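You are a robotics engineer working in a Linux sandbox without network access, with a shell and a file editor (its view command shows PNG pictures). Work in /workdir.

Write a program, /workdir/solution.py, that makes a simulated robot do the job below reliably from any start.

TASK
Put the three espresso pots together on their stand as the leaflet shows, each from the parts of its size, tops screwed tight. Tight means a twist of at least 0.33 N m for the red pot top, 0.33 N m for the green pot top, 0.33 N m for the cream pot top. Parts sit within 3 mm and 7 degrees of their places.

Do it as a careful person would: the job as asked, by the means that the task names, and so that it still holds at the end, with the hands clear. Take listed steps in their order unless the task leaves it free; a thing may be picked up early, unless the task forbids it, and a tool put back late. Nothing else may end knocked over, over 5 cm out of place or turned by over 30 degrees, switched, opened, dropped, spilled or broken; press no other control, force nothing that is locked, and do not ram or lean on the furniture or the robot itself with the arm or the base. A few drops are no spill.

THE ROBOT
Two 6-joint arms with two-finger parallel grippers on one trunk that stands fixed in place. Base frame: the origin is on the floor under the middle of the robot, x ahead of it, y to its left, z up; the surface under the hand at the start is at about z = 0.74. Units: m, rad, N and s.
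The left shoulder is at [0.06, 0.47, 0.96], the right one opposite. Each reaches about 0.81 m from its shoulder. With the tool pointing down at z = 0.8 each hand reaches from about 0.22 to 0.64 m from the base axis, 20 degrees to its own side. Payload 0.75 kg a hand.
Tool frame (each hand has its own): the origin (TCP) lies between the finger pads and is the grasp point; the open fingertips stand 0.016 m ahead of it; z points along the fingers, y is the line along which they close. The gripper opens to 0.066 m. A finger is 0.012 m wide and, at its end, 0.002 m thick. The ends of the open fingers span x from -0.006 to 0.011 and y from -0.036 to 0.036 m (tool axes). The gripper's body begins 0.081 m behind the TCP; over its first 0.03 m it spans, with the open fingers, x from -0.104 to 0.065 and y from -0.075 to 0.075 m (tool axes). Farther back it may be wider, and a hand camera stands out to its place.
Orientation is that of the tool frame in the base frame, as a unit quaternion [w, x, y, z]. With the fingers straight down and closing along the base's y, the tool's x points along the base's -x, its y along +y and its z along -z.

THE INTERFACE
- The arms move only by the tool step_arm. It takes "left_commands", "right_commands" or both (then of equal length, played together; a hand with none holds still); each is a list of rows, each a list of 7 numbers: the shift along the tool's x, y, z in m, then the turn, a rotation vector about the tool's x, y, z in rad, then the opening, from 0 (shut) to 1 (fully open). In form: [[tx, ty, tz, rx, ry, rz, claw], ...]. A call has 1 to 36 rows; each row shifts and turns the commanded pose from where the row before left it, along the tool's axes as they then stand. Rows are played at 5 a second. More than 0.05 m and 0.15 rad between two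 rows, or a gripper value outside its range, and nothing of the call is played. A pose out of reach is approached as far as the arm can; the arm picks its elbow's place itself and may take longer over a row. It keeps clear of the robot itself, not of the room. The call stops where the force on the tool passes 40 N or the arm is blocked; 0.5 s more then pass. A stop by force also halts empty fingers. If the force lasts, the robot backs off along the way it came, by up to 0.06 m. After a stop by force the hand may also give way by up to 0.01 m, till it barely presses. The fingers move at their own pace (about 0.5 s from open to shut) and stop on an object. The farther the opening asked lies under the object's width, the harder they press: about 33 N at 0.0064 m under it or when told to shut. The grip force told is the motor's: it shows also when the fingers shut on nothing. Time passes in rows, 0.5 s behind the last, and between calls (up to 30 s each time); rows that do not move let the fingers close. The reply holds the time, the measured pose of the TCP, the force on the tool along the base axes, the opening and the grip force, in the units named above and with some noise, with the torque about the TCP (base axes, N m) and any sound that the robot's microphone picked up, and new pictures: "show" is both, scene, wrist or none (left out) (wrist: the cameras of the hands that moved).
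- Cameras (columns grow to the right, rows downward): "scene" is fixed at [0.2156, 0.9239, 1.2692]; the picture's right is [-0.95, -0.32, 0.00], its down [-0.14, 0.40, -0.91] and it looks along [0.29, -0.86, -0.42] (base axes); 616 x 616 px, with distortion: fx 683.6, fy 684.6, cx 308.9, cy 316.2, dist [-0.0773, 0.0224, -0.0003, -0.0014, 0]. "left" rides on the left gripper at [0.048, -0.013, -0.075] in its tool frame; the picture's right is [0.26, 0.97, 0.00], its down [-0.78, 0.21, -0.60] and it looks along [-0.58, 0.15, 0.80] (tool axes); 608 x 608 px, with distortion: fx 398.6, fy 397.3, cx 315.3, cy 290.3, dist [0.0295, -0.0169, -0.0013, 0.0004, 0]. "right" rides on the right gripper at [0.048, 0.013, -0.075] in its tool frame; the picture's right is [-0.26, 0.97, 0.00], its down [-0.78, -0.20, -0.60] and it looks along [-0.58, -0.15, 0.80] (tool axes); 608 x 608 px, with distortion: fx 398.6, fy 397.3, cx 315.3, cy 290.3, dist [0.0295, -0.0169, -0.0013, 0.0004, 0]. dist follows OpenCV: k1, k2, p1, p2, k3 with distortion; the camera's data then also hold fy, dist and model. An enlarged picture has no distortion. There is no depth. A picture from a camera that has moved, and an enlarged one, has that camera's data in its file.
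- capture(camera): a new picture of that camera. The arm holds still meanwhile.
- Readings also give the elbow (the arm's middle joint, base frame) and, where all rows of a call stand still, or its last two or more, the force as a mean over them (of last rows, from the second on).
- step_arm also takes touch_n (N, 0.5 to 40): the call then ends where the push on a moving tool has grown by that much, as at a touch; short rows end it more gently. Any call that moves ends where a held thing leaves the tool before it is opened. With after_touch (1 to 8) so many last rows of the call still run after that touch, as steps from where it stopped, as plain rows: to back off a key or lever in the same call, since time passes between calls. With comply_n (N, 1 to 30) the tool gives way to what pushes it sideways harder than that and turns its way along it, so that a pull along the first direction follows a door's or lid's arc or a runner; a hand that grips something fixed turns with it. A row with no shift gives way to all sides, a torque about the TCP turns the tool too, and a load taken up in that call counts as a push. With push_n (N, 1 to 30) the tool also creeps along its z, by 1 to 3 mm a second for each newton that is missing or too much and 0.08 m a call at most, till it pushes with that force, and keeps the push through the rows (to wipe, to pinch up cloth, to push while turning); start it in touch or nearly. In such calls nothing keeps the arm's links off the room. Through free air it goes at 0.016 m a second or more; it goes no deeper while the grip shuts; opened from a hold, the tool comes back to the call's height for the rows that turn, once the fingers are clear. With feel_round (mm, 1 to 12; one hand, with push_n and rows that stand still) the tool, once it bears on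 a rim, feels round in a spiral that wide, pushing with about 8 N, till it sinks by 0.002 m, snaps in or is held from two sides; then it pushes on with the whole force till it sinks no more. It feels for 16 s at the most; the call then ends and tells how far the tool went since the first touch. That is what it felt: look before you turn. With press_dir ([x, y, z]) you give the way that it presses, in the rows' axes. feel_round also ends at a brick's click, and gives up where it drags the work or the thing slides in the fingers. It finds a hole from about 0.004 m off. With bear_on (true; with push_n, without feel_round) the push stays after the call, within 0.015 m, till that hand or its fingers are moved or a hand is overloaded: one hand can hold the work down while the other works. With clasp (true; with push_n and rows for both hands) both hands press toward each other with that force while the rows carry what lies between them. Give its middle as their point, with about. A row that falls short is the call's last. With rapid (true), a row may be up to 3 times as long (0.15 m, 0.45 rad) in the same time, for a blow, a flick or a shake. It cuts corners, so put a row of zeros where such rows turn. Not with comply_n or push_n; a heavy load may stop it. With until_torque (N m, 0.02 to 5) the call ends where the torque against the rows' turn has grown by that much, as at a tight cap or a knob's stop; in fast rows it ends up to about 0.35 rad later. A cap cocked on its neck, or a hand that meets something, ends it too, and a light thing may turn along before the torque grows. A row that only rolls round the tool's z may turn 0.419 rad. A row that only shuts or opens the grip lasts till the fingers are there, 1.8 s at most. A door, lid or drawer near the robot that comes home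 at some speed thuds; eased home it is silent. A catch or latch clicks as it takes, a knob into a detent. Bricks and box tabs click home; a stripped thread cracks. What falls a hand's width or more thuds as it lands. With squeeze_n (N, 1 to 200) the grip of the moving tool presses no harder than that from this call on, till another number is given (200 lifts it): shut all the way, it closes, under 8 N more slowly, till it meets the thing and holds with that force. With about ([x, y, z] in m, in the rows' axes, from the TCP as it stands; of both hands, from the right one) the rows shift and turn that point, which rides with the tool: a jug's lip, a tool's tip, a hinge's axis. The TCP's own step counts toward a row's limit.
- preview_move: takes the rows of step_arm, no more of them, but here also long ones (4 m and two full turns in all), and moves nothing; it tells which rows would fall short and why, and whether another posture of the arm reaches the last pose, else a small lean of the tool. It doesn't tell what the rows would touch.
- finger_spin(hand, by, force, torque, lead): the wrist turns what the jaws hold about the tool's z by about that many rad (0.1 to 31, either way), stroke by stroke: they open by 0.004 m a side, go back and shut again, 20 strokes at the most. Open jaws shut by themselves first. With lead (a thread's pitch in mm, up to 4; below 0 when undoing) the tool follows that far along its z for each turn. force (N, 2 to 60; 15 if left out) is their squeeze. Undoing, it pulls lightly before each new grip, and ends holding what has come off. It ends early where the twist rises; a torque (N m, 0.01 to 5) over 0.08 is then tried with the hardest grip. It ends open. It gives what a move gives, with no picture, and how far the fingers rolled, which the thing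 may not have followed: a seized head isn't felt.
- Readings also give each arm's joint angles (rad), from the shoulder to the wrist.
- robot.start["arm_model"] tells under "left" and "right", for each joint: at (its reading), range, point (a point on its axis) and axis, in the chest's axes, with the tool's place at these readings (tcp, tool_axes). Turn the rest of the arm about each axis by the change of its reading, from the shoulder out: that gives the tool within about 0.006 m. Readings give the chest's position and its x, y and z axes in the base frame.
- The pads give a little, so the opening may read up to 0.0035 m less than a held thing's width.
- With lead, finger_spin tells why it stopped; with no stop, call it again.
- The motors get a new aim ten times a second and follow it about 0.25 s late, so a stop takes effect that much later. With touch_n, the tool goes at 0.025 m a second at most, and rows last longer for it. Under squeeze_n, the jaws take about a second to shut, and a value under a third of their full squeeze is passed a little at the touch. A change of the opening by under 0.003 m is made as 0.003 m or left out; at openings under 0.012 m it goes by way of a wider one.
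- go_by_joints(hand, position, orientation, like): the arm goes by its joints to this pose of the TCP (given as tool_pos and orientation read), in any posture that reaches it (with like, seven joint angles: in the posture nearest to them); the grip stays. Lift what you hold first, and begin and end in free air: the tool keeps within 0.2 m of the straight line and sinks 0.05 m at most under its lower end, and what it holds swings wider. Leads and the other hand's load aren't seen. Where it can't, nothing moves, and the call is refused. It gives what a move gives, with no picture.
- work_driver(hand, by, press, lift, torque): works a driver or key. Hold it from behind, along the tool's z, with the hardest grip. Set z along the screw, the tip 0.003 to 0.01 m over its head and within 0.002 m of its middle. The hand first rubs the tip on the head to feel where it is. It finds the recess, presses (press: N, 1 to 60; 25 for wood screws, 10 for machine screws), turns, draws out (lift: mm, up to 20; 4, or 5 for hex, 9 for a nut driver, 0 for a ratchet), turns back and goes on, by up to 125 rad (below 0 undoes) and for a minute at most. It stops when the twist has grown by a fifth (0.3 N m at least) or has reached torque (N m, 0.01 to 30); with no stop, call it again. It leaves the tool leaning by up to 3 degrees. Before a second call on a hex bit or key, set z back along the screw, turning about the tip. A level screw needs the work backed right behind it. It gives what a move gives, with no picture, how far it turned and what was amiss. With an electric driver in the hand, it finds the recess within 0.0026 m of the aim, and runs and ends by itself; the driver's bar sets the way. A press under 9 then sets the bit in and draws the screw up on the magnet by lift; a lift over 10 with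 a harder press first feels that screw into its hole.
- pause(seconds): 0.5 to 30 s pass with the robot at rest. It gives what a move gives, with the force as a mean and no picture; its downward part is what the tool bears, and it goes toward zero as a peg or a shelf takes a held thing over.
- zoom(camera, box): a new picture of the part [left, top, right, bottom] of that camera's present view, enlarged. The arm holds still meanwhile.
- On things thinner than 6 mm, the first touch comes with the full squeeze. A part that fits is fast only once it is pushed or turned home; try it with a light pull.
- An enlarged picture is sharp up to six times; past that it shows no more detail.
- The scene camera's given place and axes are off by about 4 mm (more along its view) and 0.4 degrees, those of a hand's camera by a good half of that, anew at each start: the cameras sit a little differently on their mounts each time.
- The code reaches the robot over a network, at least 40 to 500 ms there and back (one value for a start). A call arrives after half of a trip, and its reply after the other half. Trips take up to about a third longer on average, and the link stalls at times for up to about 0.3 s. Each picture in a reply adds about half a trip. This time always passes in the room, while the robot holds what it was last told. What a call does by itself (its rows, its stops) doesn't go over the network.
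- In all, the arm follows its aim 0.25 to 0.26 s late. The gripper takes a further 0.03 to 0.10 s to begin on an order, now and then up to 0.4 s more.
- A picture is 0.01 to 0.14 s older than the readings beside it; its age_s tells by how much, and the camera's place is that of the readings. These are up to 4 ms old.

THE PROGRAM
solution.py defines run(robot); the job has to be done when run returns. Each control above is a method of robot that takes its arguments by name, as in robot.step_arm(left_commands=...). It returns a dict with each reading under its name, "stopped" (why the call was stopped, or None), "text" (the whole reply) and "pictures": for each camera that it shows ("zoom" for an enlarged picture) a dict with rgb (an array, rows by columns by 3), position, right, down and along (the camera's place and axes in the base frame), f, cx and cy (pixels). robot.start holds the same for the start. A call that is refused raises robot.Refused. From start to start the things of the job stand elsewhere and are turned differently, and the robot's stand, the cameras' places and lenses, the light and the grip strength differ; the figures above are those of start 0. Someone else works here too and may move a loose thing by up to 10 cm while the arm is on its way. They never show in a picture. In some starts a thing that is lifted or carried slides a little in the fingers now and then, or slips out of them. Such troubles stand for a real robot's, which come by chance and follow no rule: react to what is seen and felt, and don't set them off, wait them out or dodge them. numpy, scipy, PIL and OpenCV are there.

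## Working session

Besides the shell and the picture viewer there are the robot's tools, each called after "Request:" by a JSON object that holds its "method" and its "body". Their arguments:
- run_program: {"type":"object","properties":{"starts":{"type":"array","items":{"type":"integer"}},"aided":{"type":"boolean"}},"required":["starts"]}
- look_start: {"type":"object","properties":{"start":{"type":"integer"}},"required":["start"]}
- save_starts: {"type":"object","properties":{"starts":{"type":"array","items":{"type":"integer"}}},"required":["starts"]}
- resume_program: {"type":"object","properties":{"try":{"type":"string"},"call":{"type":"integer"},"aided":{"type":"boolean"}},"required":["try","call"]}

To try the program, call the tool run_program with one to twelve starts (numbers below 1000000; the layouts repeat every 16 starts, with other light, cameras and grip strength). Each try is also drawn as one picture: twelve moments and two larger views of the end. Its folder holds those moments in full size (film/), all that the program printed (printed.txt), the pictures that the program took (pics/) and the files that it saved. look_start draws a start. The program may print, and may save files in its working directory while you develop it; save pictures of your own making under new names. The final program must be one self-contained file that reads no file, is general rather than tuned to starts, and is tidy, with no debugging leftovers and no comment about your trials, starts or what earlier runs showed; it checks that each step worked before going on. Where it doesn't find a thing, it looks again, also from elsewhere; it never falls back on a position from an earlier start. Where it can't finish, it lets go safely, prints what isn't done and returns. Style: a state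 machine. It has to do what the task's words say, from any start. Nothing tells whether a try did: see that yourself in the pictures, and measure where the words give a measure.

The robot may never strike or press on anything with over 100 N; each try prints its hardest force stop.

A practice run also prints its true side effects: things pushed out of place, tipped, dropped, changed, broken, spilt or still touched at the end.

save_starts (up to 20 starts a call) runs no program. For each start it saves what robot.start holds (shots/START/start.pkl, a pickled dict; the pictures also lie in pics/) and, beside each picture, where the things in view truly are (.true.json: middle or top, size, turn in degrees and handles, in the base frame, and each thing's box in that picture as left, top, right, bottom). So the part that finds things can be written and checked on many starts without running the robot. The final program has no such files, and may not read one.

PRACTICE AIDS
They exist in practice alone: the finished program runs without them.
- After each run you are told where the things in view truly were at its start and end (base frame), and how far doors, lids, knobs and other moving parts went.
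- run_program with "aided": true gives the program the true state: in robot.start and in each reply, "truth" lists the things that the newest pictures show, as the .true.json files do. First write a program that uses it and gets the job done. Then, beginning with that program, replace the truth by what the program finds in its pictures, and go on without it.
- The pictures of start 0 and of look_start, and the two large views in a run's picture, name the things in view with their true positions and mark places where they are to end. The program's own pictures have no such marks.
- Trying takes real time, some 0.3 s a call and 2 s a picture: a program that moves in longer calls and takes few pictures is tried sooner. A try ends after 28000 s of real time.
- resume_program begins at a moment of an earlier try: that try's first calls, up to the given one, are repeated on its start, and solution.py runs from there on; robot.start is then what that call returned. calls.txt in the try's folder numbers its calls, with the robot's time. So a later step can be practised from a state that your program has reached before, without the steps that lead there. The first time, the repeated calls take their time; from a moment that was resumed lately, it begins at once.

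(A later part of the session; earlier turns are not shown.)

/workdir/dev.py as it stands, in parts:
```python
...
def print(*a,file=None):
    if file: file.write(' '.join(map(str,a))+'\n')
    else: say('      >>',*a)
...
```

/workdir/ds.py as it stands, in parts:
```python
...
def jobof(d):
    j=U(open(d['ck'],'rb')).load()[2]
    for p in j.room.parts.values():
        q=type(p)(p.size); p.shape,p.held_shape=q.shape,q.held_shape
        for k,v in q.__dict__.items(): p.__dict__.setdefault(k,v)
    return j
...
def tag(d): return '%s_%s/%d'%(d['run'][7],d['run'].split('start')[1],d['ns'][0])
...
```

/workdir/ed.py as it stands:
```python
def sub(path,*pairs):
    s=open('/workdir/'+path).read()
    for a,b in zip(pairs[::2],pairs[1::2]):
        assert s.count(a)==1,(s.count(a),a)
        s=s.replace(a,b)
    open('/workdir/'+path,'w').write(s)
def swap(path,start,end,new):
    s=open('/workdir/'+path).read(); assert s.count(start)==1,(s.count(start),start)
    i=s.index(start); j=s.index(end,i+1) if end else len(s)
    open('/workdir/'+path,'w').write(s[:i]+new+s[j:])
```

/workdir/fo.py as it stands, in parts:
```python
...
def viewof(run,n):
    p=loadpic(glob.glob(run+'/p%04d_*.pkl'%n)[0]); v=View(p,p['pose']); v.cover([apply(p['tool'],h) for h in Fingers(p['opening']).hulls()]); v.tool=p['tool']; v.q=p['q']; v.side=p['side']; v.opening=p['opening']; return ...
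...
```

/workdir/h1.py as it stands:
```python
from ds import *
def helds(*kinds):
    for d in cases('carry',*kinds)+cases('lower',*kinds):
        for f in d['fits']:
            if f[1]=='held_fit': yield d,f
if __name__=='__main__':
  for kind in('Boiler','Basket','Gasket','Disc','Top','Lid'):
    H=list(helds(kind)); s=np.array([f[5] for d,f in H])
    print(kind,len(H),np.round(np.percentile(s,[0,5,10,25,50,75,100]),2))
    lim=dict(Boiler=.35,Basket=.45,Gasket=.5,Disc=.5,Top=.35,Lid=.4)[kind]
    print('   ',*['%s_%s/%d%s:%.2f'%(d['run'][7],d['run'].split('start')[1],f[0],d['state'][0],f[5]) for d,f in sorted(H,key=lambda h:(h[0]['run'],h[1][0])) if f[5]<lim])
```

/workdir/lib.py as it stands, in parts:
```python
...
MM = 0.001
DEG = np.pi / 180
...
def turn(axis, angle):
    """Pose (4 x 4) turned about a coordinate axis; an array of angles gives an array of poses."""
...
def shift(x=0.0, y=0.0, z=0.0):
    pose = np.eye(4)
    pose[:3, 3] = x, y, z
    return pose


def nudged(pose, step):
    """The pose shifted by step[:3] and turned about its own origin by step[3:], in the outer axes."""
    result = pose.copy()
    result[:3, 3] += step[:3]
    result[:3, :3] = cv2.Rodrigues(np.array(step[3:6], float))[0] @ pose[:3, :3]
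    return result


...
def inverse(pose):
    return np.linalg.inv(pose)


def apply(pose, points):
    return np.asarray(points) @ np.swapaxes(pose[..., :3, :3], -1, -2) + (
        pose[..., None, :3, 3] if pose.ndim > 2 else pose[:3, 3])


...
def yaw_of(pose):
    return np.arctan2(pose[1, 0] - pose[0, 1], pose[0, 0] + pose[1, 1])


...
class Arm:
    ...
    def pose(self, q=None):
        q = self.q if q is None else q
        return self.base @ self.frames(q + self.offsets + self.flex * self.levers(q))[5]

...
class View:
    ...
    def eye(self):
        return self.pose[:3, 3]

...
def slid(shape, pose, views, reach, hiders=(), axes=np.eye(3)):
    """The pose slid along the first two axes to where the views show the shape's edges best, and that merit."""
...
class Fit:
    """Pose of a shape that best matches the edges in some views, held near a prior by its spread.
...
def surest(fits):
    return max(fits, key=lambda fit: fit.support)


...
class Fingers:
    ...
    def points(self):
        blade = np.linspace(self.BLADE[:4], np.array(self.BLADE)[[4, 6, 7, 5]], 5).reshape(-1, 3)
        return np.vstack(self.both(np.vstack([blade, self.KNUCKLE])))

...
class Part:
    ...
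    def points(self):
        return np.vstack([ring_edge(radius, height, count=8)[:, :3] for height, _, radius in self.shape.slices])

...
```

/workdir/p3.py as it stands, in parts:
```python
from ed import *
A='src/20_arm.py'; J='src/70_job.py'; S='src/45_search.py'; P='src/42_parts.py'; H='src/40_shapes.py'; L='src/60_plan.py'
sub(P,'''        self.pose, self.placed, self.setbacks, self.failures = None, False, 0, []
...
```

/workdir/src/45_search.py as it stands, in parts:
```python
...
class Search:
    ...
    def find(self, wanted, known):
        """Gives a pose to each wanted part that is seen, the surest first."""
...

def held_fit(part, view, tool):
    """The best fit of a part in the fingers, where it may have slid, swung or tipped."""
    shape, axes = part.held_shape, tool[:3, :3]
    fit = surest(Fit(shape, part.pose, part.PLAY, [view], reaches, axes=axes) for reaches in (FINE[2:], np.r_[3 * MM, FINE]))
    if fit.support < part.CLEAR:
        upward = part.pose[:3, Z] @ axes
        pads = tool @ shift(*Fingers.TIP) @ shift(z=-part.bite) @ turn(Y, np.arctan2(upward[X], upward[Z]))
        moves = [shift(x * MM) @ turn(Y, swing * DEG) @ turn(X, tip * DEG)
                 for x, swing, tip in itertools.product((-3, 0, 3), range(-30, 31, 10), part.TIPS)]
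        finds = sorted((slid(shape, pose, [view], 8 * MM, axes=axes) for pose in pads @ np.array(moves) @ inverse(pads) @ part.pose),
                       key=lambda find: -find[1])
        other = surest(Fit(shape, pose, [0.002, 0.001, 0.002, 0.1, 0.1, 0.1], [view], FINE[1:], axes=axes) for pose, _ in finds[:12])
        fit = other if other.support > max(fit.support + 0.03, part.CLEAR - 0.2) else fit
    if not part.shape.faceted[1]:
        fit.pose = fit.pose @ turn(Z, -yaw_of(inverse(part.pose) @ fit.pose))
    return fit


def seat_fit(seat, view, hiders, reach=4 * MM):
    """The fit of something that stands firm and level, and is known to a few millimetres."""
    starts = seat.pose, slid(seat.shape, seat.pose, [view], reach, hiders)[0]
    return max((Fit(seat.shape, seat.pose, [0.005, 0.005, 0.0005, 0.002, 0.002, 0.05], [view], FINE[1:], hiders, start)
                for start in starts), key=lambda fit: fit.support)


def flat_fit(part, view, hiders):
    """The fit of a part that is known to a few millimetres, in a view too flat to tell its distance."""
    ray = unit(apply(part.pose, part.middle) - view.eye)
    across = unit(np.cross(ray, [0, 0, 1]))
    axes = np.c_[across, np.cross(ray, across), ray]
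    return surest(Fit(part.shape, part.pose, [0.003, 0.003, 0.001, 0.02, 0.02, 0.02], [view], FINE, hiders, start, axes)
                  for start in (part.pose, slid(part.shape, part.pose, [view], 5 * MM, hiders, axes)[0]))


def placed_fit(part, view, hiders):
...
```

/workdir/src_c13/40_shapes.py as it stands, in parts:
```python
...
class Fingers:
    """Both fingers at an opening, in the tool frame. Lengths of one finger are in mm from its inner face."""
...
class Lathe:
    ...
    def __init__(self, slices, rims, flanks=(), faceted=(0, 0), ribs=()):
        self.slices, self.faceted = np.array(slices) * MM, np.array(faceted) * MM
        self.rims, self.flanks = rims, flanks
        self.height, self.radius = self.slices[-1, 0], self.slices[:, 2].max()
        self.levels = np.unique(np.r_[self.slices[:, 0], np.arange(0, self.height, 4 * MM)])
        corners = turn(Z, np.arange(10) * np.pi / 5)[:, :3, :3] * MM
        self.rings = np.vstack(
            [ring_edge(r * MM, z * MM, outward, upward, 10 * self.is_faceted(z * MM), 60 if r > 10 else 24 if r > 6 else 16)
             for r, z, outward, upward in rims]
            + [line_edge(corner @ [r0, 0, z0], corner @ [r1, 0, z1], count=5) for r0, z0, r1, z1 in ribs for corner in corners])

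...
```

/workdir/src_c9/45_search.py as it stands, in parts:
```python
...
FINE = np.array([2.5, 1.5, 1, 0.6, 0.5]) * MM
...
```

View /workdir/v/a.png

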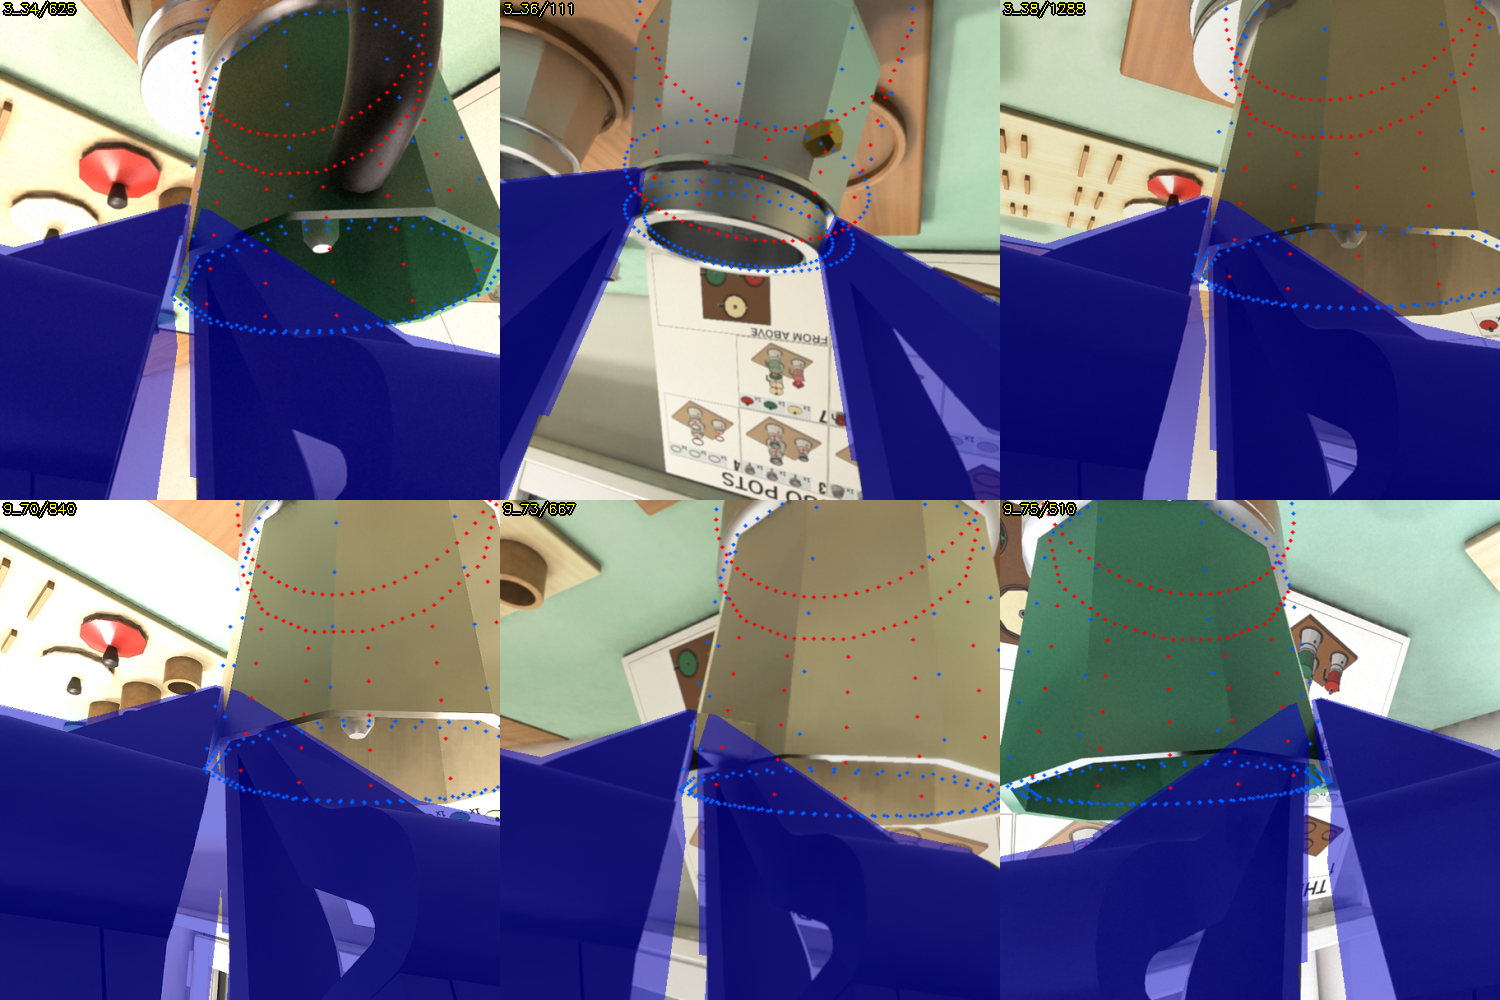

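```bash
cd /workdir; python3 - <<'E'
from ed import *
swap('src/45_search.py','def held_fit(','def seat_fit(','''def held_fit(part, view, tool):
    """The best fit of a part in the fingers, where it may have slid, swung or tipped."""
    shape, axes = part.held_shape, tool[:3, :3]
    fit = surest(Fit(shape, part.pose, part.PLAY, [view], reaches, axes=axes) for reaches in (FINE[2:], np.r_[3 * MM, FINE]))
    upward, count = part.pose[:3, Z] @ axes, fit.count
    pads = tool @ shift(*Fingers.TIP) @ shift(z=-part.bite) @ turn(Y, np.arctan2(upward[X], upward[Z]))

    def worth(fit):
        return fit.support * min(1, fit.count / (0.9 * count + 1))

    def best(poses):
        return max((Fit(shape, pose, [0.002, 0.001, 0.002, 0.1, 0.1, 0.1], [view], FINE[1:], axes=axes) for pose in poses), key=worth)

    if fit.support < part.CLEAR:
        moves = [shift(x * MM) @ turn(Y, swing * DEG) @ turn(X, tip * DEG)
                 for x, swing, tip in itertools.product((-3, 0, 3), range(-30, 31, 10), part.TIPS)]
        finds = sorted((slid(shape, pose, [view], 8 * MM, axes=axes) for pose in pads @ np.array(moves) @ inverse(pads) @ part.pose),
                       key=lambda find: -find[1])
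        others = [fit, best(pose for pose, _ in finds[:12])]
        moves = [nudged(np.eye(4), way * step) for step in np.diag([0.002, 0.001, 0.002, 0.05, 0.05, 0.1]) for way in (-2, -1, 1, 2)]
        for other in others[:]:
            for _ in range(3):
                better = best(pads @ np.array(moves) @ inverse(pads) @ other.pose)
                if worth(better) < worth(other) + 0.02:
                    break
                others.append(other := better)
        other = max(others, key=worth)
        fit = other if worth(other) > max(fit.support + 0.03, part.CLEAR - 0.2) else fit
    if not part.shape.faceted[1]:
        fit.pose = fit.pose @ turn(Z, -yaw_of(inverse(part.pose) @ fit.pose))
    return fit


''')
sub('src/40_shapes.py','corner @ [r1, 0, z1], count=5)','corner @ [r1, 0, z1], count=7)')
E
python3 --version; ./build.sh dev.py; (python3 h3.py .62 Top > /tmp/o1 &  python3 h3.py .45 Boiler > /tmp/o2; python3 h3.py .5 Gasket Basket >> /tmp/o2; wait); cat /tmp/o1 /tmp/o2
```

```text
Python 3.13.15
3_0/516 p0.81 old 0.34 [3, 0, -3, 0, -1, 0] new 0.73 [0, 0, 0, 5, 0, 4] tilt 1>1/1 1.4 1.5 1.9s
3_34/625 p0.61 old 0.48 [0, 1, 1, -2, -1, -1] new 0.65 [1, 0, 1, -2, -1, -1] tilt 2>2/-1 882.1 882.1 0.0s
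3_38/1013 p0.81 old 0.44 [0, 0, -1, -3, -1, -3] new 0.64 [1, 0, -2, -4, -1, -4] tilt 2>2/-1 883.4 883.7 2.4s
3_38/1288 p0.71 old 0.32 [4, 1, 0, -2, 23, -2] new 0.63 [0, 1, 0, -3, -1, 1] tilt 23>3/-1 894.7 894.1 3.2s
3_38/1294 p0.71 old 0.26 [0, 0, 1, -1, 0, 0] new 0.47 [-10, 2, -1, -5, -4, -2] tilt 1>4/-1 892.9 902.3 1.6s
3_38/1300 p0.71 old 0.29 [-5, 0, 1, 0, 1, 0] new 0.45 [-9, 2, 0, -4, 6, -3] tilt 1>5/-1 899.2 903.9 1.6s
3_38/1306 p0.71 old 0.30 [0, 0, 0, 0, 0, 0] new 0.47 [-5, 1, -3, -4, -5, -2] tilt 0>5/-1 893.1 899.0 1.7s
3_38/1312 p0.71 old 0.31 [0, 0, -1, 1, 0, 0] new 0.48 [-5, 1, -5, -4, -4, -2] tilt 0>4/-1 894.0 900.0 1.2s
3_38/1318 p0.71 old 0.29 [0, 0, 0, 0, 0, 0] new 0.49 [-3, 1, -2, -5, 0, -2] tilt 1>0/-1 893.2 896.8 2.0s
3_38/1324 p0.71 old 0.39 [1, -1, -1, -1, -25, 2] new 0.48 [-3, 2, -2, -5, 0, -2] tilt 25>0/-1 894.1 896.8 1.7s
3_38/1330 p0.71 old 0.61 [0, 1, 1, -1, 0, 0] new 0.63 [0, 1, 1, -1, 0, 0] tilt 1>1/-1 892.1 892.1 1.1s
8_51/783 p0.42 old 0.41 [-1, -1, 0, -1, -2, -1] new 0.76 [0, 0, 0, 1, -3, -1] tilt 1>3/2 1.5 1.5 2.3s
9_70/840 p0.71 old 0.39 [0, 0, 0, -1, -1, 0] new 0.66 [0, 0, 1, -1, -3, 1] tilt 1>3/-1 891.4 891.3 1.8s
9_71/814 p0.71 old 0.54 [0, 0, 0, -3, 1, -4] new 0.71 [0, 0, 0, -3, 0, -4] tilt 0>1/-1 877.6 877.6 0.0s
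9_71/1005 p0.71 old 0.52 [0, 0, 0, 2, -1, 0] new 0.65 [0, -1, 0, 3, -1, 0] tilt 1>2/-1 890.0 890.6 1.6s
9_73/623 p0.61 old 0.23 [0, -1, 0, 1, -1, 0] new 0.76 [-4, -2, 3, 8, 0, 8] tilt 1>2/-1 877.9 878.4 2.1s
9_73/628 p0.61 old 0.24 [-1, -1, 0, 2, -1, 2] new 0.76 [-4, -2, 3, 8, 0, 8] tilt 1>2/-1 883.0 883.1 2.0s
9_73/633 p0.61 old 0.25 [-1, -1, 0, 2, -1, 2] new 0.77 [-4, -1, 3, 8, 0, 8] tilt 1>2/-1 881.9 882.0 1.8s
9_73/667 p0.81 old 0.45 [0, 0, 0, -5, -2, -2] new 0.67 [0, 0, -1, -5, -3, -2] tilt 3>4/-1 891.8 892.0 1.8s
9_74/655 p0.81 old 0.55 [0, 0, 0, -4, -1, -3] new 0.64 [0, 0, 0, -5, 0, -4] tilt 1>1/-1 877.5 877.6 1.5s
9_75/510 p0.81 old 0.22 [1, 1, -1, 1, -1, -1] new 0.70 [0, 0, -1, 6, -3, 0] tilt 2>6/-1 884.1 886.1 2.9s
9_75/515 p0.81 old 0.29 [0, 2, 4, 0, 24, -1] new 0.67 [0, 0, -1, 6, -3, 0] tilt 24>5/-1 881.8 882.4 2.1s
9_75/520 p0.81 old 0.35 [1, 1, 0, 0, 0, -1] new 0.74 [2, -1, -4, 1, -33, 0] tilt 1>33/-1 885.4 888.5 1.9s
9_75/542 p0.81 old 0.33 [0, 0, -3, -1, -1, 0] new 0.33 [0, -1, 0, 0, 0, 1] tilt 0>2/-1 868.2 867.3 1.1s
9_75/547 p0.81 old 0.35 [0, 0, 0, 0, 0, 0] new 0.35 [0, 0, 0, 1, 0, 1] tilt 2>1/-1 877.1 877.3 1.7s
9_75/552 p0.81 old 0.33 [0, 0, 0, 0, 0, 0] new 0.32 [0, 0, 0, 1, 0, 1] tilt 1>1/-1 879.9 879.8 1.1s
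9_75/557 p0.81 old 0.29 [0, 0, 0, -1, 1, -1] new 0.75 [-1, -2, -3, 3, -35, 2] tilt 2>35/-1 879.7 883.5 1.6s
9_75/564 p0.81 old 0.32 [0, 0, 0, 0, 0, 0] new 0.32 [0, 0, 0, 0, 0, 0] tilt 17>17/-1 886.4 886.4 1.7s
9_75/571 p0.81 old 0.35 [0, 0, 1, -1, 1, 0] new 0.33 [0, 0, 1, 1, 0, 1] tilt 2>1/-1 812.3 812.6 1.5s
9_76/644 p0.81 old 0.35 [1, 0, 1, -3, -1, 1] new 0.69 [1, 0, -1, -6, -2, -1] tilt 3>5/-1 881.1 882.9 3.4s
9_76/705 p0.81 old 0.48 [0, 0, -1, -3, -1, -2] new 0.68 [0, 0, -1, -4, -1, -3] tilt 2>2/-1 893.0 893.0 2.3s
9_77/651 p0.51 old 0.61 [0, 0, 0, 1, -1, 2] new 0.66 [0, 0, 0, 1, -1, 2] tilt 0>0/-1 891.8 891.8 0.1s
9_78/551 p0.81 old 0.30 [1, 0, -1, 0, -12, 1] new 0.76 [0, -1, -1, 1, -9, 2] tilt 11>8/8 0.7 1.2 1.7s
Top 35 [[ 2.207  2.764]
 [12.239  6.661]]
3_36/111 p0.70 old 0.30 [-5, 1, 3, 0, 4, -1] new 0.39 [-5, 1, 1, -1, 5, 1] tilt 4>5/3 3.1 4.6 4.6s
8_57/167 p0.65 old 0.37 [1, 0, 1, 0, 0, -1] new 0.51 [0, 0, 0, 1, -1, -2] tilt 0>2/2 0.3 0.7 2.1s
8_57/191 p0.65 old 0.39 [0, 0, 3, 0, 1, 0] new 0.50 [0, 0, 3, -2, -1, -3] tilt 1>1/1 0.7 1.0 2.3s
9_71/146 p0.75 old 0.44 [1, 1, 0, 0, 1, -1] new 0.57 [3, 1, -4, 0, 1, -1] tilt 1>2/1 -1.1 0.2 1.8s
Boiler 5 [[0.523 0.503]
 [1.47  1.701]]
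3_34/367 p0.75 old 0.33 [1, 0, -1, 1, 1, -1] new 0.64 [4, 0, 0, 5, 1, -4] tilt 1>6/6 1.3 1.2 2.2s
3_35/432 p0.55 old 0.48 [5, 0, 0, 1, 3, -1] new 0.76 [4, 0, -2, 2, 0, -1] tilt 3>2/2 -1.2 0.7 2.4s
3_37/335 p0.75 old 0.38 [5, 0, -2, 2, -3, -2] new 0.64 [3, 0, -4, 2, -1, -2] tilt 4>3/4 -2.1 0.4 3.9s
3_37/359 p0.75 old 0.37 [1, 0, -2, 0, 1, 0] new 0.66 [3, 0, -2, 0, 0, 0] tilt 1>1/1 1.0 0.4 3.2s
3_38/387 p0.65 old 0.38 [3, 0, -1, -1, 3, 1] new 0.67 [4, 0, -3, 0, 0, 0] tilt 3>0/0 -0.7 0.8 2.9s
3_38/436 p0.70 old 0.44 [2, 1, -1, 0, 2, 0] new 0.70 [2, 0, -2, -1, 0, 1] tilt 2>1/1 0.1 1.3 2.6s
8_57/431 p0.75 old 0.40 [0, 0, -2, 0, 1, 0] new 0.65 [3, 0, -3, 0, 0, 0] tilt 0>1/1 1.1 0.8 2.5s
9_69/341 p0.70 old 0.33 [1, 0, -1, 1, 4, -1] new 0.65 [4, 0, -4, 1, 1, 0] tilt 4>1/1 -0.0 0.6 2.1s
9_69/487 p0.55 old 0.27 [3, 0, -2, 4, 0, -3] new 0.14 [0, 0, 0, 0, 1, 0] tilt 5>1/145 102.1 104.5 3.1s
9_69/493 p0.55 old 0.33 [0, 1, 1, 3, 1, -2] new 0.26 [0, 0, 0, 1, 0, 0] tilt 4>1/145 128.0 130.8 2.6s
9_69/499 p0.55 old 0.34 [0, 0, -1, 2, 2, -1] new 0.34 [0, 0, -1, 2, 2, -1] tilt 3>3/145 77.1 77.1 3.0s
9_69/505 p0.55 old 0.39 [0, 0, -1, 0, -1, 0] new 0.39 [0, 0, -1, 0, -1, 0] tilt 1>1/145 132.1 132.1 2.9s
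9_69/511 p0.55 old 0.42 [0, 0, -2, 2, 1, -1] new 0.42 [0, 0, -2, 2, 1, -1] tilt 3>3/145 77.6 77.6 2.8s
9_69/517 p0.55 old 0.42 [0, 0, 0, 0, 0, 0] new 0.46 [0, -1, -2, 0, 0, 0] tilt 0>0/145 78.0 78.8 3.4s
9_70/377 p0.75 old 0.37 [-1, 0, 0, 1, 0, 0] new 0.66 [4, 0, -4, -1, 0, 1] tilt 1>1/1 -0.1 0.8 4.2s
9_71/386 p0.70 old 0.43 [2, 0, 0, 0, 1, 0] new 0.68 [3, 0, -3, -1, 0, 1] tilt 1>1/1 -1.1 1.3 3.9s
9_73/351 p0.60 old 0.28 [2, 0, 0, 3, 2, -2] new 0.76 [5, 0, -1, 11, 0, -7] tilt 4>14/14 -2.8 0.2 2.7s
9_75/406 p0.75 old 0.47 [2, -1, 1, 1, 0, -1] new 0.67 [3, 0, -3, 0, -1, 0] tilt 1>2/2 -1.6 0.8 2.7s
9_76/366 p0.60 old 0.49 [5, 0, -2, 1, 2, 0] new 0.65 [6, 0, -4, -1, 0, 0] tilt 2>1/1 -0.1 1.5 3.7s
9_77/259 p0.70 old 0.31 [0, 0, 0, 0, 2, 0] new 0.65 [5, 0, -4, 1, 3, -1] tilt 2>3/3 0.4 1.2 2.8s
9_77/365 p0.75 old 0.44 [2, 0, -3, 0, 3, 0] new 0.62 [4, 0, -4, -1, 1, 1] tilt 3>2/2 2.1 1.6 2.7s
9_77/393 p0.00 old 0.17 [5, 0, 5, 1, 14, 0] new 0.10 [0, 0, 0, 0, -1, 0] tilt 14>1/26 -6.1 -2.4 2.3s
9_77/398 p0.00 old 0.20 [5, 0, 4, 1, 11, 0] new 0.12 [0, 0, 0, 0, 0, 0] tilt 12>1/26 -5.0 -2.5 2.6s
9_77/403 p0.00 old 0.11 [0, 0, 1, -1, 1, 0] new 0.11 [0, 0, 1, -1, 1, 0] tilt 1>1/26 -2.7 -2.7 2.7s
9_77/408 p0.00 old 0.35 [4, 0, 7, 2, -10, 0] new 0.18 [1, 0, 0, 1, -1, 0] tilt 20>10/16 -11.7 -3.6 2.7s
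9_79/313 p0.75 old 0.28 [4, 0, 0, 0, 24, 0] new 0.23 [0, 0, 0, 1, 2, 0] tilt 24>2/27 -12.1 -8.4 1.6s
9_79/327 p0.75 old 0.14 [-2, -1, -1, 0, -4, 3] new 0.14 [-2, -1, -1, 0, -4, 3] tilt 5>5/45 -10.7 -10.7 2.1s
9_79/332 p0.75 old 0.20 [-5, 0, 4, 0, -23, 0] new 0.10 [-2, 0, 0, 0, -3, 4] tilt 23>5/46 -3.4 -10.5 2.6s
9_79/337 p0.75 old 0.23 [-4, 0, 4, 0, -23, -1] new 0.12 [-3, -1, 0, 0, -2, 4] tilt 23>5/45 -3.0 -9.4 2.5s
9_79/342 p0.75 old 0.20 [-4, 0, 4, 0, -22, -2] new 0.11 [-3, 0, 1, 0, -2, 3] tilt 23>4/45 -2.1 -8.9 2.5s
9_79/347 p0.75 old 0.22 [-4, 0, 4, 0, -23, -1] new 0.10 [-2, -1, 0, 0, -2, 3] tilt 23>4/45 -2.9 -9.6 2.8s
9_79/352 p0.75 old 0.21 [-4, 0, 4, 0, -23, -2] new 0.12 [-3, 0, 0, 0, -2, 3] tilt 23>4/45 -1.9 -8.6 3.2s
9_79/357 p0.75 old 0.23 [-4, 0, 4, 0, -23, -2] new 0.10 [-2, -1, -1, 0, -2, 4] tilt 23>4/45 -2.5 -9.8 2.7s
9_79/362 p0.75 old 0.24 [-4, 0, 4, 0, -23, -1] new 0.12 [-3, 0, 0, 0, -3, 4] tilt 23>5/45 -2.6 -9.1 3.1s
9_79/367 p0.75 old 0.22 [-2, 0, -1, 0, -3, 2] new 0.22 [-2, 0, -1, 0, -3, 2] tilt 3>3/41 -2.4 -2.4 3.3s
Gasket 35 [[ 11.549  24.92 ]
 [141.353 143.233]]
3_33/243 p1.00 old 0.49 [0, 0, 1, 0, 0, 0] new 0.62 [0, 0, 1, 0, 0, 0] tilt 0>1/0 0.9 1.0 2.8s
3_35/312 p0.20 old 0.38 [0, 0, 1, 0, -1, 0] new 0.64 [-2, 0, 3, -2, -4, 0] tilt 1>5/5 1.3 -1.0 5.4s
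3_36/288 p0.40 old 0.50 [0, 0, 0, 0, 0, -2] new 0.67 [-1, 0, 1, 1, 0, -1] tilt 1>2/2 2.2 1.3 4.2s
3_36/356 p1.00 old 0.41 [2, -1, -2, 0, 0, 1] new 0.70 [2, 0, -3, -1, 1, 1] tilt 2>2/2 1.7 2.0 4.6s
3_37/206 p1.00 old 0.46 [0, 0, -1, 0, 1, 0] new 0.74 [-2, 0, 4, 0, 1, 0] tilt 1>1/1 1.1 0.8 0.0s
3_37/308 p0.80 old 0.43 [0, 0, 0, 0, -1, 1] new 0.70 [0, 0, -1, -1, 0, 1] tilt 2>1/1 1.1 1.1 3.8s
3_41/540 p0.80 old 0.46 [0, 0, 0, 0, 1, 1] new 0.68 [0, 0, 1, -1, 0, 1] tilt 1>1/2 2.3 1.9 0.0s
9_69/238 p1.20 old 0.45 [0, 0, -1, 0, -10, 0] new 0.67 [1, 0, -2, 1, -10, -2] tilt 9>9/9 -0.1 -0.1 3.6s
9_69/265 p0.40 old 0.24 [1, 0, -1, 0, -1, 1] new 0.71 [-1, 0, 3, -7, -3, 3] tilt 2>8/8 3.3 0.4 3.5s
9_69/270 p0.40 old 0.27 [0, 0, 0, 0, 0, -1] new 0.74 [-1, 0, 3, -6, -3, 3] tilt 1>7/8 2.8 0.2 4.7s
9_72/258 p0.70 old 0.41 [1, 0, -1, 0, 0, -1] new 0.74 [1, 0, -1, 2, 0, -1] tilt 1>2/2 2.1 2.2 3.3s
9_73/206 p0.30 old 0.39 [3, 0, -1, 0, 0, -1] new 0.64 [3, 1, -2, -2, -1, 0] tilt 0>2/2 -0.6 0.5 3.2s
9_75/196 p0.30 old 0.29 [0, 0, -1, 0, 0, 1] new 0.69 [1, 1, -3, -6, 0, 2] tilt 0>6/6 -2.1 0.1 2.7s
9_75/222 p0.50 old 0.27 [0, 2, 0, 0, 11, -3] new 0.76 [1, 0, -4, -12, -2, 6] tilt 11>14/14 -2.0 0.2 3.7s
9_75/344 p0.50 old 0.49 [0, 0, 0, 0, -3, 3] new 0.75 [0, 0, 0, -2, -3, 1] tilt 3>4/5 0.3 0.3 3.1s
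9_76/205 p0.60 old 0.34 [-1, 0, 0, 0, 1, 1] new 0.71 [0, 0, -3, -4, 2, 3] tilt 1>5/5 -1.6 0.2 3.7s
9_76/229 p0.50 old 0.28 [2, 0, -1, 0, -1, 0] new 0.75 [2, 0, 0, 5, -4, -3] tilt 1>7/7 1.0 0.1 3.2s
9_79/190 p0.50 old 0.46 [0, 0, -2, 0, -1, -2] new 0.71 [0, 0, -1, 2, -1, -1] tilt 1>2/3 0.3 0.2 3.3s
Basket 18 [[1.521 0.282]
 [5.865 0.569]]
```

```bash
cd /workdir; cat > h6.py <<'E'
from h1 import *
kind=sys.argv[1]; R=[]
for d,f in sorted(helds(kind),key=lambda h:(h[0]['run'],h[1][0])):
    if d['state']!='carry': continue
    j=jobof(d); p=j.part
    if p.setbacks: continue
    v=viewof(d['run'],f[0]); p.pose=f[3]; w=held_fit(p,v,v.tool)
    if w.support<.52: continue
    g=j.way.grasp; up=g[:3,:3].T@[0,0,1]; pitch=np.arctan2(up[X],-up[Z])
    lp=inverse(v.tool)@w.pose; ideal=inverse(g)
    c=[0,0,p.shape.height]
    dlt=apply(lp,c)-apply(ideal,c); fwd=np.array([up[Z],0,-up[X]])
    tips=apply(inverse(lp),Fingers(v.opening).points())[:,Z].min()
    R.append((pitch,dlt@fwd*1e3,dlt[Y]*1e3,dlt@up*1e3,tips*1e3,np.arccos(lp[:3,Z]@up)/DEG,v.opening*1e3-p.width*1e3,p.size,w.support,tag(d)))
for r in sorted(R): print('p%5.2f fwd %5.1f y %4.1f up %4.1f tips %4.1f tilt %4.1f open %4.1f s%d sup %.2f %s'%r)
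E
(python3 h6.py Gasket > /tmp/o1 & python3 h6.py Disc > /tmp/o2; wait); cat /tmp/o1; echo; cat /tmp/o2
```

```text
p-0.80 fwd  -4.2 y -0.0 up -1.2 tips  1.3 tilt  1.2 open -0.7 s0 sup 0.57 3_33/278
p-0.75 fwd  -6.3 y  0.4 up -1.2 tips  0.9 tilt  0.7 open -1.3 s2 sup 0.65 8_57/431
p-0.75 fwd  -6.0 y  0.6 up  3.3 tips -0.7 tilt  6.5 open -0.9 s2 sup 0.64 3_34/367
p-0.75 fwd  -5.3 y  0.1 up -0.7 tips  1.1 tilt  1.9 open -0.5 s0 sup 0.64 3_37/335
p-0.75 fwd  -4.9 y  0.1 up  0.2 tips  0.3 tilt  1.9 open -0.5 s1 sup 0.66 9_70/377
p-0.75 fwd  -4.8 y  0.1 up -0.6 tips  1.0 tilt  1.1 open -0.7 s2 sup 0.62 9_77/365
p-0.75 fwd  -4.5 y -0.4 up -1.2 tips  1.0 tilt  1.4 open -1.3 s1 sup 0.67 9_75/406
p-0.75 fwd  -3.7 y  0.1 up -0.6 tips  0.8 tilt  1.7 open -0.8 s2 sup 0.63 9_69/426
p-0.75 fwd  -2.3 y -0.2 up -1.0 tips  1.2 tilt  0.9 open -0.8 s2 sup 0.66 3_37/359
p-0.70 fwd  -5.9 y  0.2 up -0.5 tips  1.0 tilt  3.7 open -0.7 s0 sup 0.65 9_77/259
p-0.70 fwd  -4.2 y -0.2 up -0.8 tips  0.8 tilt  1.1 open -1.4 s1 sup 0.68 9_71/386
p-0.70 fwd  -3.8 y  0.1 up -0.8 tips  1.1 tilt  1.1 open -0.8 s1 sup 0.70 3_38/436
p-0.70 fwd  -3.1 y  0.5 up -0.5 tips  0.2 tilt  0.7 open -1.0 s2 sup 0.64 9_73/444
p-0.70 fwd  -1.8 y  0.4 up -1.6 tips  1.4 tilt  0.8 open -1.1 s2 sup 0.64 9_71/433
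p-0.65 fwd  -3.2 y -0.1 up -0.8 tips  0.9 tilt  0.4 open -0.9 s0 sup 0.75 9_70/312
p-0.60 fwd  -5.7 y  0.1 up -1.2 tips  1.4 tilt  0.7 open -0.8 s2 sup 0.65 9_76/366
p-0.60 fwd  -3.9 y  1.1 up  5.6 tips -0.7 tilt 14.0 open -1.0 s1 sup 0.76 9_73/351
p-0.60 fwd  -3.4 y  0.4 up  0.6 tips  0.5 tilt  3.3 open -1.3 s1 sup 0.76 8_57/375
p-0.55 fwd  -4.5 y  0.1 up -0.8 tips  1.1 tilt  0.7 open -0.8 s2 sup 0.72 9_78/295
p-0.55 fwd  -4.4 y  0.4 up -0.2 tips  0.9 tilt  1.6 open -1.3 s1 sup 0.76 3_35/432
p-0.55 fwd  -3.9 y  0.0 up -0.5 tips  0.7 tilt  0.4 open -1.0 s0 sup 0.76 3_35/404
p-0.55 fwd  -3.8 y -0.2 up -1.0 tips  1.0 tilt  0.5 open -1.1 s0 sup 0.77 8_51/293
p-0.55 fwd  -2.9 y -0.2 up  1.3 tips -0.1 tilt  3.8 open -0.6 s1 sup 0.78 9_79/280
p-0.50 fwd  -2.3 y  0.3 up  0.9 tips -0.9 tilt  1.2 open -0.2 s0 sup 0.76 9_76/321
p-0.50 fwd  -1.9 y -0.4 up  1.3 tips -0.1 tilt  3.1 open -1.1 s2 sup 0.76 3_33/336
p-0.45 fwd  -4.0 y  0.2 up  0.8 tips -0.1 tilt  4.4 open -1.1 s2 sup 0.69 9_74/298
p-0.40 fwd  -5.1 y  0.2 up -1.3 tips  1.3 tilt  0.8 open -1.1 s1 sup 0.75 3_33/302
p-0.40 fwd  -4.3 y  0.0 up -0.3 tips  0.6 tilt  1.1 open -0.7 s2 sup 0.74 9_68/351
p-0.40 fwd  -2.8 y  0.2 up -0.0 tips  0.9 tilt  1.7 open -1.3 s1 sup 0.77 9_72/325
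p-0.40 fwd  -2.3 y  0.5 up  0.6 tips -0.2 tilt  0.4 open -0.3 s0 sup 0.80 9_74/258
p-0.40 fwd  -2.2 y -0.1 up  0.7 tips  0.1 tilt  2.2 open -0.4 s0 sup 0.74 3_42/441
p-0.40 fwd  -1.2 y -0.2 up -0.8 tips  1.4 tilt  1.2 open -0.8 s2 sup 0.73 3_38/458
p-0.35 fwd  -2.9 y -0.1 up -0.3 tips  0.9 tilt  0.9 open -0.4 s2 sup 0.77 9_72/345
p-0.35 fwd  -2.7 y -0.1 up  0.2 tips  0.6 tilt  1.0 open -0.4 s2 sup 0.72 8_51/436
p-0.35 fwd  -1.9 y  0.1 up  0.5 tips  0.7 tilt  2.5 open -0.7 s1 sup 0.72 9_68/333
p-0.35 fwd  -1.7 y  0.6 up  2.7 tips -1.9 tilt  2.9 open -0.2 s1 sup 0.76 3_34/307
p-0.35 fwd  -1.7 y  0.5 up  1.4 tips -0.4 tilt  1.7 open -0.3 s1 sup 0.76 3_36/452
p-0.35 fwd  -1.0 y -0.0 up  0.1 tips  1.6 tilt  3.3 open -0.8 s2 sup 0.66 3_35/474
p-0.30 fwd  -0.9 y  0.6 up  1.1 tips -0.4 tilt  0.9 open -0.0 s0 sup 0.82 9_78/242
p-0.30 fwd  -0.9 y -0.4 up  1.7 tips -0.9 tilt  1.7 open  0.1 s0 sup 0.78 3_0/319
p-0.25 fwd  -3.1 y  0.4 up -1.0 tips  1.4 tilt  0.3 open -0.9 s0 sup 0.77 3_41/756
p-0.25 fwd  -2.3 y -0.2 up -1.3 tips  0.9 tilt  2.1 open -0.7 s0 sup 0.75 9_73/302
p-0.25 fwd  -1.2 y  0.5 up -0.2 tips  0.7 tilt  1.0 open -0.1 s0 sup 0.79 3_41/737
p-0.25 fwd  -1.2 y  0.7 up  2.9 tips -1.5 tilt  3.6 open  0.3 s0 sup 0.78 9_71/362
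p-0.25 fwd  -1.0 y  0.9 up  2.6 tips -1.4 tilt  2.8 open  0.4 s0 sup 0.74 9_73/329
p-0.25 fwd  -1.0 y  0.5 up  1.5 tips -0.1 tilt  2.3 open -0.7 s2 sup 0.72 9_71/403
p-0.25 fwd  -0.8 y  0.3 up  1.6 tips -0.1 tilt  2.7 open -0.7 s2 sup 0.78 9_73/419
p-0.25 fwd  -0.6 y  0.4 up  1.4 tips  0.4 tilt  3.9 open -0.8 s2 sup 0.76 8_57/404
p-0.25 fwd  -0.5 y -0.4 up  1.8 tips -0.3 tilt  3.8 open  0.1 s0 sup 0.69 9_71/342
p-0.25 fwd  -0.4 y  0.5 up  0.6 tips -0.1 tilt  0.1 open -0.1 s1 sup 0.64 9_69/373
p-0.20 fwd  -1.4 y  0.5 up -0.3 tips  0.7 tilt  1.1 open -0.3 s1 sup 0.61 9_77/338
p-0.20 fwd  -0.8 y -0.3 up  1.9 tips -1.2 tilt  0.8 open  0.2 s0 sup 0.71 3_34/274
p-0.20 fwd  -0.7 y  0.7 up  1.3 tips -0.2 tilt  3.0 open -0.0 s0 sup 0.81 9_79/246
p-0.05 fwd  -1.2 y  0.6 up -0.1 tips  0.9 tilt  0.2 open -0.1 s0 sup 0.77 3_35/374
p-0.05 fwd  -0.9 y  0.5 up  2.7 tips -1.3 tilt  2.6 open  0.1 s0 sup 0.79 8_51/256
p-0.05 fwd  -0.6 y  0.4 up  3.5 tips -2.1 tilt  1.9 open  0.1 s1 sup 0.69 3_38/413
p-0.05 fwd  -0.5 y -0.5 up  3.2 tips -1.4 tilt  3.1 open -0.1 s1 sup 0.70 9_76/339
p-0.05 fwd  -0.3 y -0.5 up  0.8 tips  1.6 tilt  5.2 open  0.1 s1 sup 0.58 3_0/339
p-0.00 fwd  -0.7 y -0.4 up  2.9 tips -1.6 tilt  1.5 open -0.0 s1 sup 0.72 9_78/269
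p-0.00 fwd  -0.5 y -0.6 up  2.9 tips -2.2 tilt  0.6 open  0.1 s0 sup 0.78 9_72/282
p-0.00 fwd  -0.4 y  0.6 up  2.0 tips -0.7 tilt  1.6 open  0.2 s1 sup 0.78 9_74/279
p-0.00 fwd  -0.3 y  0.7 up  3.4 tips -1.7 tilt  3.0 open  0.3 s1 sup 0.71 3_42/471
p-0.00 fwd  -0.3 y  0.6 up  0.9 tips -0.1 tilt  0.4 open  0.1 s0 sup 0.81 9_68/302
p-0.00 fwd  -0.2 y -0.4 up  3.0 tips -1.1 tilt  4.1 open  0.3 s0 sup 0.72 3_36/436
p-0.00 fwd  -0.1 y  0.4 up  0.7 tips  0.2 tilt  1.1 open  0.1 s1 sup 0.81 9_70/351

p-0.90 fwd   3.7 y -0.1 up  0.8 tips -1.7 tilt  0.2 open -1.7 s0 sup 0.73 3_33/379
p-0.80 fwd  -1.2 y -0.1 up  1.9 tips -3.1 tilt  0.9 open -1.5 s1 sup 0.79 9_75/436
p-0.75 fwd  -1.9 y -0.0 up -2.0 tips  1.1 tilt  2.9 open -1.9 s1 sup 0.66 3_38/568
p-0.75 fwd  -1.2 y  0.3 up -2.0 tips  0.9 tilt  0.5 open -1.8 s2 sup 0.81 8_57/498
p-0.75 fwd   0.4 y -0.1 up  1.1 tips -2.0 tilt  0.4 open -1.0 s0 sup 0.78 3_37/380
p-0.75 fwd   0.6 y  0.2 up  2.0 tips -3.1 tilt  0.6 open -1.8 s2 sup 0.79 3_37/407
p-0.75 fwd   0.8 y -0.0 up  1.3 tips -2.2 tilt  0.1 open -1.8 s2 sup 0.77 9_77/457
p-0.75 fwd   2.7 y -0.1 up  0.8 tips -1.7 tilt  0.2 open -1.0 s0 sup 0.79 9_69/542
p-0.75 fwd   3.9 y  0.3 up -2.0 tips  1.0 tilt  2.0 open -1.8 s2 sup 0.77 9_73/568
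p-0.70 fwd  -1.1 y  0.2 up -2.2 tips  1.3 tilt  2.5 open -2.2 s2 sup 0.79 9_71/611
p-0.70 fwd  -0.6 y  0.1 up  0.1 tips -0.9 tilt  2.8 open -1.0 s2 sup 0.69 3_33/482
p-0.70 fwd   0.0 y -0.0 up  0.7 tips -1.6 tilt  0.4 open -1.6 s1 sup 0.74 9_71/536
p-0.70 fwd   1.5 y -0.1 up  0.6 tips -1.4 tilt  0.3 open -0.9 s0 sup 0.79 9_70/566
p-0.70 fwd   2.2 y  0.1 up  0.4 tips -1.2 tilt  0.4 open -1.9 s2 sup 0.66 3_34/474
p-0.65 fwd  -1.3 y  0.1 up -0.1 tips -1.0 tilt  1.2 open -1.1 s0 sup 0.78 3_38/495
p-0.65 fwd   0.3 y -0.1 up  0.2 tips -1.2 tilt  0.5 open -1.3 s2 sup 0.77 9_76/435
p-0.60 fwd  -1.6 y -0.1 up  0.7 tips -1.8 tilt  0.6 open -1.1 s1 sup 0.81 9_73/520
p-0.60 fwd  -0.4 y -0.1 up  1.1 tips -2.0 tilt  0.1 open -1.1 s1 sup 0.78 8_57/452
p-0.60 fwd   1.6 y  0.3 up  0.5 tips -1.6 tilt  1.3 open -1.7 s1 sup 0.71 3_35/556
p-0.60 fwd   2.3 y -0.0 up  0.5 tips -1.4 tilt  0.1 open -1.1 s1 sup 0.79 9_79/407
p-0.55 fwd  -2.5 y  0.3 up -2.9 tips  1.7 tilt  5.8 open -1.5 s0 sup 0.82 3_35/539
p-0.55 fwd  -1.2 y  0.2 up -2.1 tips  1.2 tilt  0.6 open -1.7 s0 sup 0.83 8_51/762
p-0.55 fwd  -0.6 y -0.1 up  0.4 tips -1.4 tilt  0.3 open -1.3 s2 sup 0.82 9_78/362
p-0.55 fwd   0.1 y -0.1 up  0.1 tips -1.2 tilt  0.5 open -1.5 s0 sup 0.80 9_76/385
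p-0.50 fwd   0.9 y  0.0 up  0.7 tips -1.6 tilt  0.1 open -1.2 s2 sup 0.81 9_74/419
p-0.45 fwd  -0.2 y -0.1 up  1.6 tips -2.6 tilt  0.6 open -1.9 s2 sup 0.77 3_38/613
p-0.45 fwd   0.1 y -0.0 up  0.4 tips -1.5 tilt  0.8 open -1.0 s2 sup 0.76 9_68/440
p-0.45 fwd   0.7 y -0.0 up -0.5 tips -0.6 tilt  0.3 open -0.9 s2 sup 0.69 9_70/584
p-0.40 fwd  -0.3 y  0.0 up  1.4 tips -2.3 tilt  0.2 open -1.1 s0 sup 0.67 9_74/326
p-0.40 fwd  -0.3 y -0.1 up  0.3 tips -1.5 tilt  0.8 open -1.8 s2 sup 0.68 9_72/424
p-0.40 fwd  -0.1 y  0.3 up  0.1 tips -1.3 tilt  1.1 open -1.1 s0 sup 0.80 3_42/498
p-0.40 fwd   1.1 y  0.0 up  1.9 tips -2.8 tilt  0.4 open -0.9 s1 sup 0.78 3_33/429
p-0.35 fwd  -1.3 y -0.1 up  1.0 tips -1.9 tilt  0.3 open -1.7 s0 sup 0.77 3_0/359
p-0.35 fwd  -1.2 y  0.2 up  1.8 tips -2.6 tilt  0.5 open -1.0 s1 sup 0.72 3_34/421
p-0.35 fwd  -0.2 y  0.1 up  0.7 tips -1.9 tilt  0.8 open -1.0 s2 sup 0.67 3_35/599
p-0.35 fwd   0.2 y  0.0 up  0.9 tips -1.7 tilt  0.3 open -1.0 s1 sup 0.77 3_36/499
p-0.35 fwd   0.4 y -0.2 up  2.6 tips -3.5 tilt  0.8 open -1.2 s1 sup 0.80 9_68/416
p-0.35 fwd   1.0 y -0.1 up  1.3 tips -2.3 tilt  0.6 open -1.0 s0 sup 0.79 9_78/312
p-0.30 fwd  -1.0 y  0.4 up -1.8 tips  1.0 tilt  0.4 open -1.5 s0 sup 0.81 9_73/499
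p-0.30 fwd  -0.9 y -0.0 up -0.9 tips -0.0 tilt  0.7 open -0.8 s0 sup 0.73 9_71/494
p-0.25 fwd  -1.5 y -0.1 up -0.5 tips -0.4 tilt  0.6 open -1.8 s0 sup 0.76 9_73/471
p-0.25 fwd  -1.1 y  0.1 up  0.6 tips -1.5 tilt  0.4 open -1.0 s2 sup 0.77 9_73/540
p-0.25 fwd  -0.8 y  0.3 up -1.5 tips  0.8 tilt  0.5 open -1.8 s0 sup 0.79 3_41/816
p-0.25 fwd  -0.6 y -0.0 up  1.2 tips -2.0 tilt  0.2 open -1.2 s2 sup 0.78 9_71/576
p-0.25 fwd  -0.0 y  0.2 up  0.3 tips -1.0 tilt  0.1 open -1.0 s0 sup 0.75 3_41/790
p-0.25 fwd   1.1 y  0.1 up  1.7 tips -2.4 tilt  0.2 open -1.1 s1 sup 0.69 9_69/562
p-0.25 fwd   2.2 y -0.0 up -1.0 tips  0.3 tilt  0.3 open -1.0 s0 sup 0.78 3_34/395
p-0.20 fwd  -1.1 y  0.2 up -0.3 tips -0.2 tilt  1.8 open -1.1 s0 sup 0.68 9_71/465
p-0.20 fwd  -0.2 y  0.1 up -0.0 tips -0.7 tilt  0.5 open -0.9 s0 sup 0.69 9_79/388
p-0.20 fwd   1.1 y  0.0 up  1.0 tips -1.5 tilt  0.4 open -1.6 s1 sup 0.75 9_77/434
p-0.10 fwd  -2.0 y  0.1 up  1.4 tips -1.6 tilt  1.5 open -1.8 s1 sup 0.73 9_76/412
p-0.10 fwd   2.0 y -0.1 up  0.4 tips -0.8 tilt  0.6 open -1.7 s1 sup 0.78 3_38/536
p-0.05 fwd  -2.0 y -0.0 up  0.2 tips -0.3 tilt  0.7 open -1.9 s1 sup 0.70 3_0/407
p-0.05 fwd  -1.1 y -0.0 up  2.4 tips -2.5 tilt  1.0 open -1.2 s0 sup 0.74 8_51/732
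p-0.05 fwd  -0.5 y  0.2 up -0.4 tips  0.3 tilt  0.8 open -0.8 s0 sup 0.76 3_35/515
p-0.00 fwd  -2.1 y  0.1 up  1.3 tips -1.4 tilt  1.4 open -1.2 s0 sup 0.74 3_36/469
p-0.00 fwd  -1.4 y  0.0 up  2.7 tips -2.6 tilt  0.8 open -0.8 s0 sup 0.79 9_68/382
p-0.00 fwd  -1.0 y  0.3 up  1.0 tips -0.9 tilt  0.4 open -1.7 s1 sup 0.81 9_74/402
p-0.00 fwd   0.2 y -0.0 up  0.6 tips -0.5 tilt  0.2 open -1.2 s2 sup 0.77 8_57/473
p-0.00 fwd   0.7 y -0.2 up  1.3 tips -1.2 tilt  0.6 open -1.0 s0 sup 0.80 9_72/365
p-0.00 fwd   1.2 y  0.1 up  0.9 tips -0.8 tilt  0.7 open -1.8 s1 sup 0.75 9_78/338
p-0.00 fwd   1.8 y  0.3 up  2.2 tips -2.1 tilt  0.9 open -1.7 s1 sup 0.79 3_42/541
```

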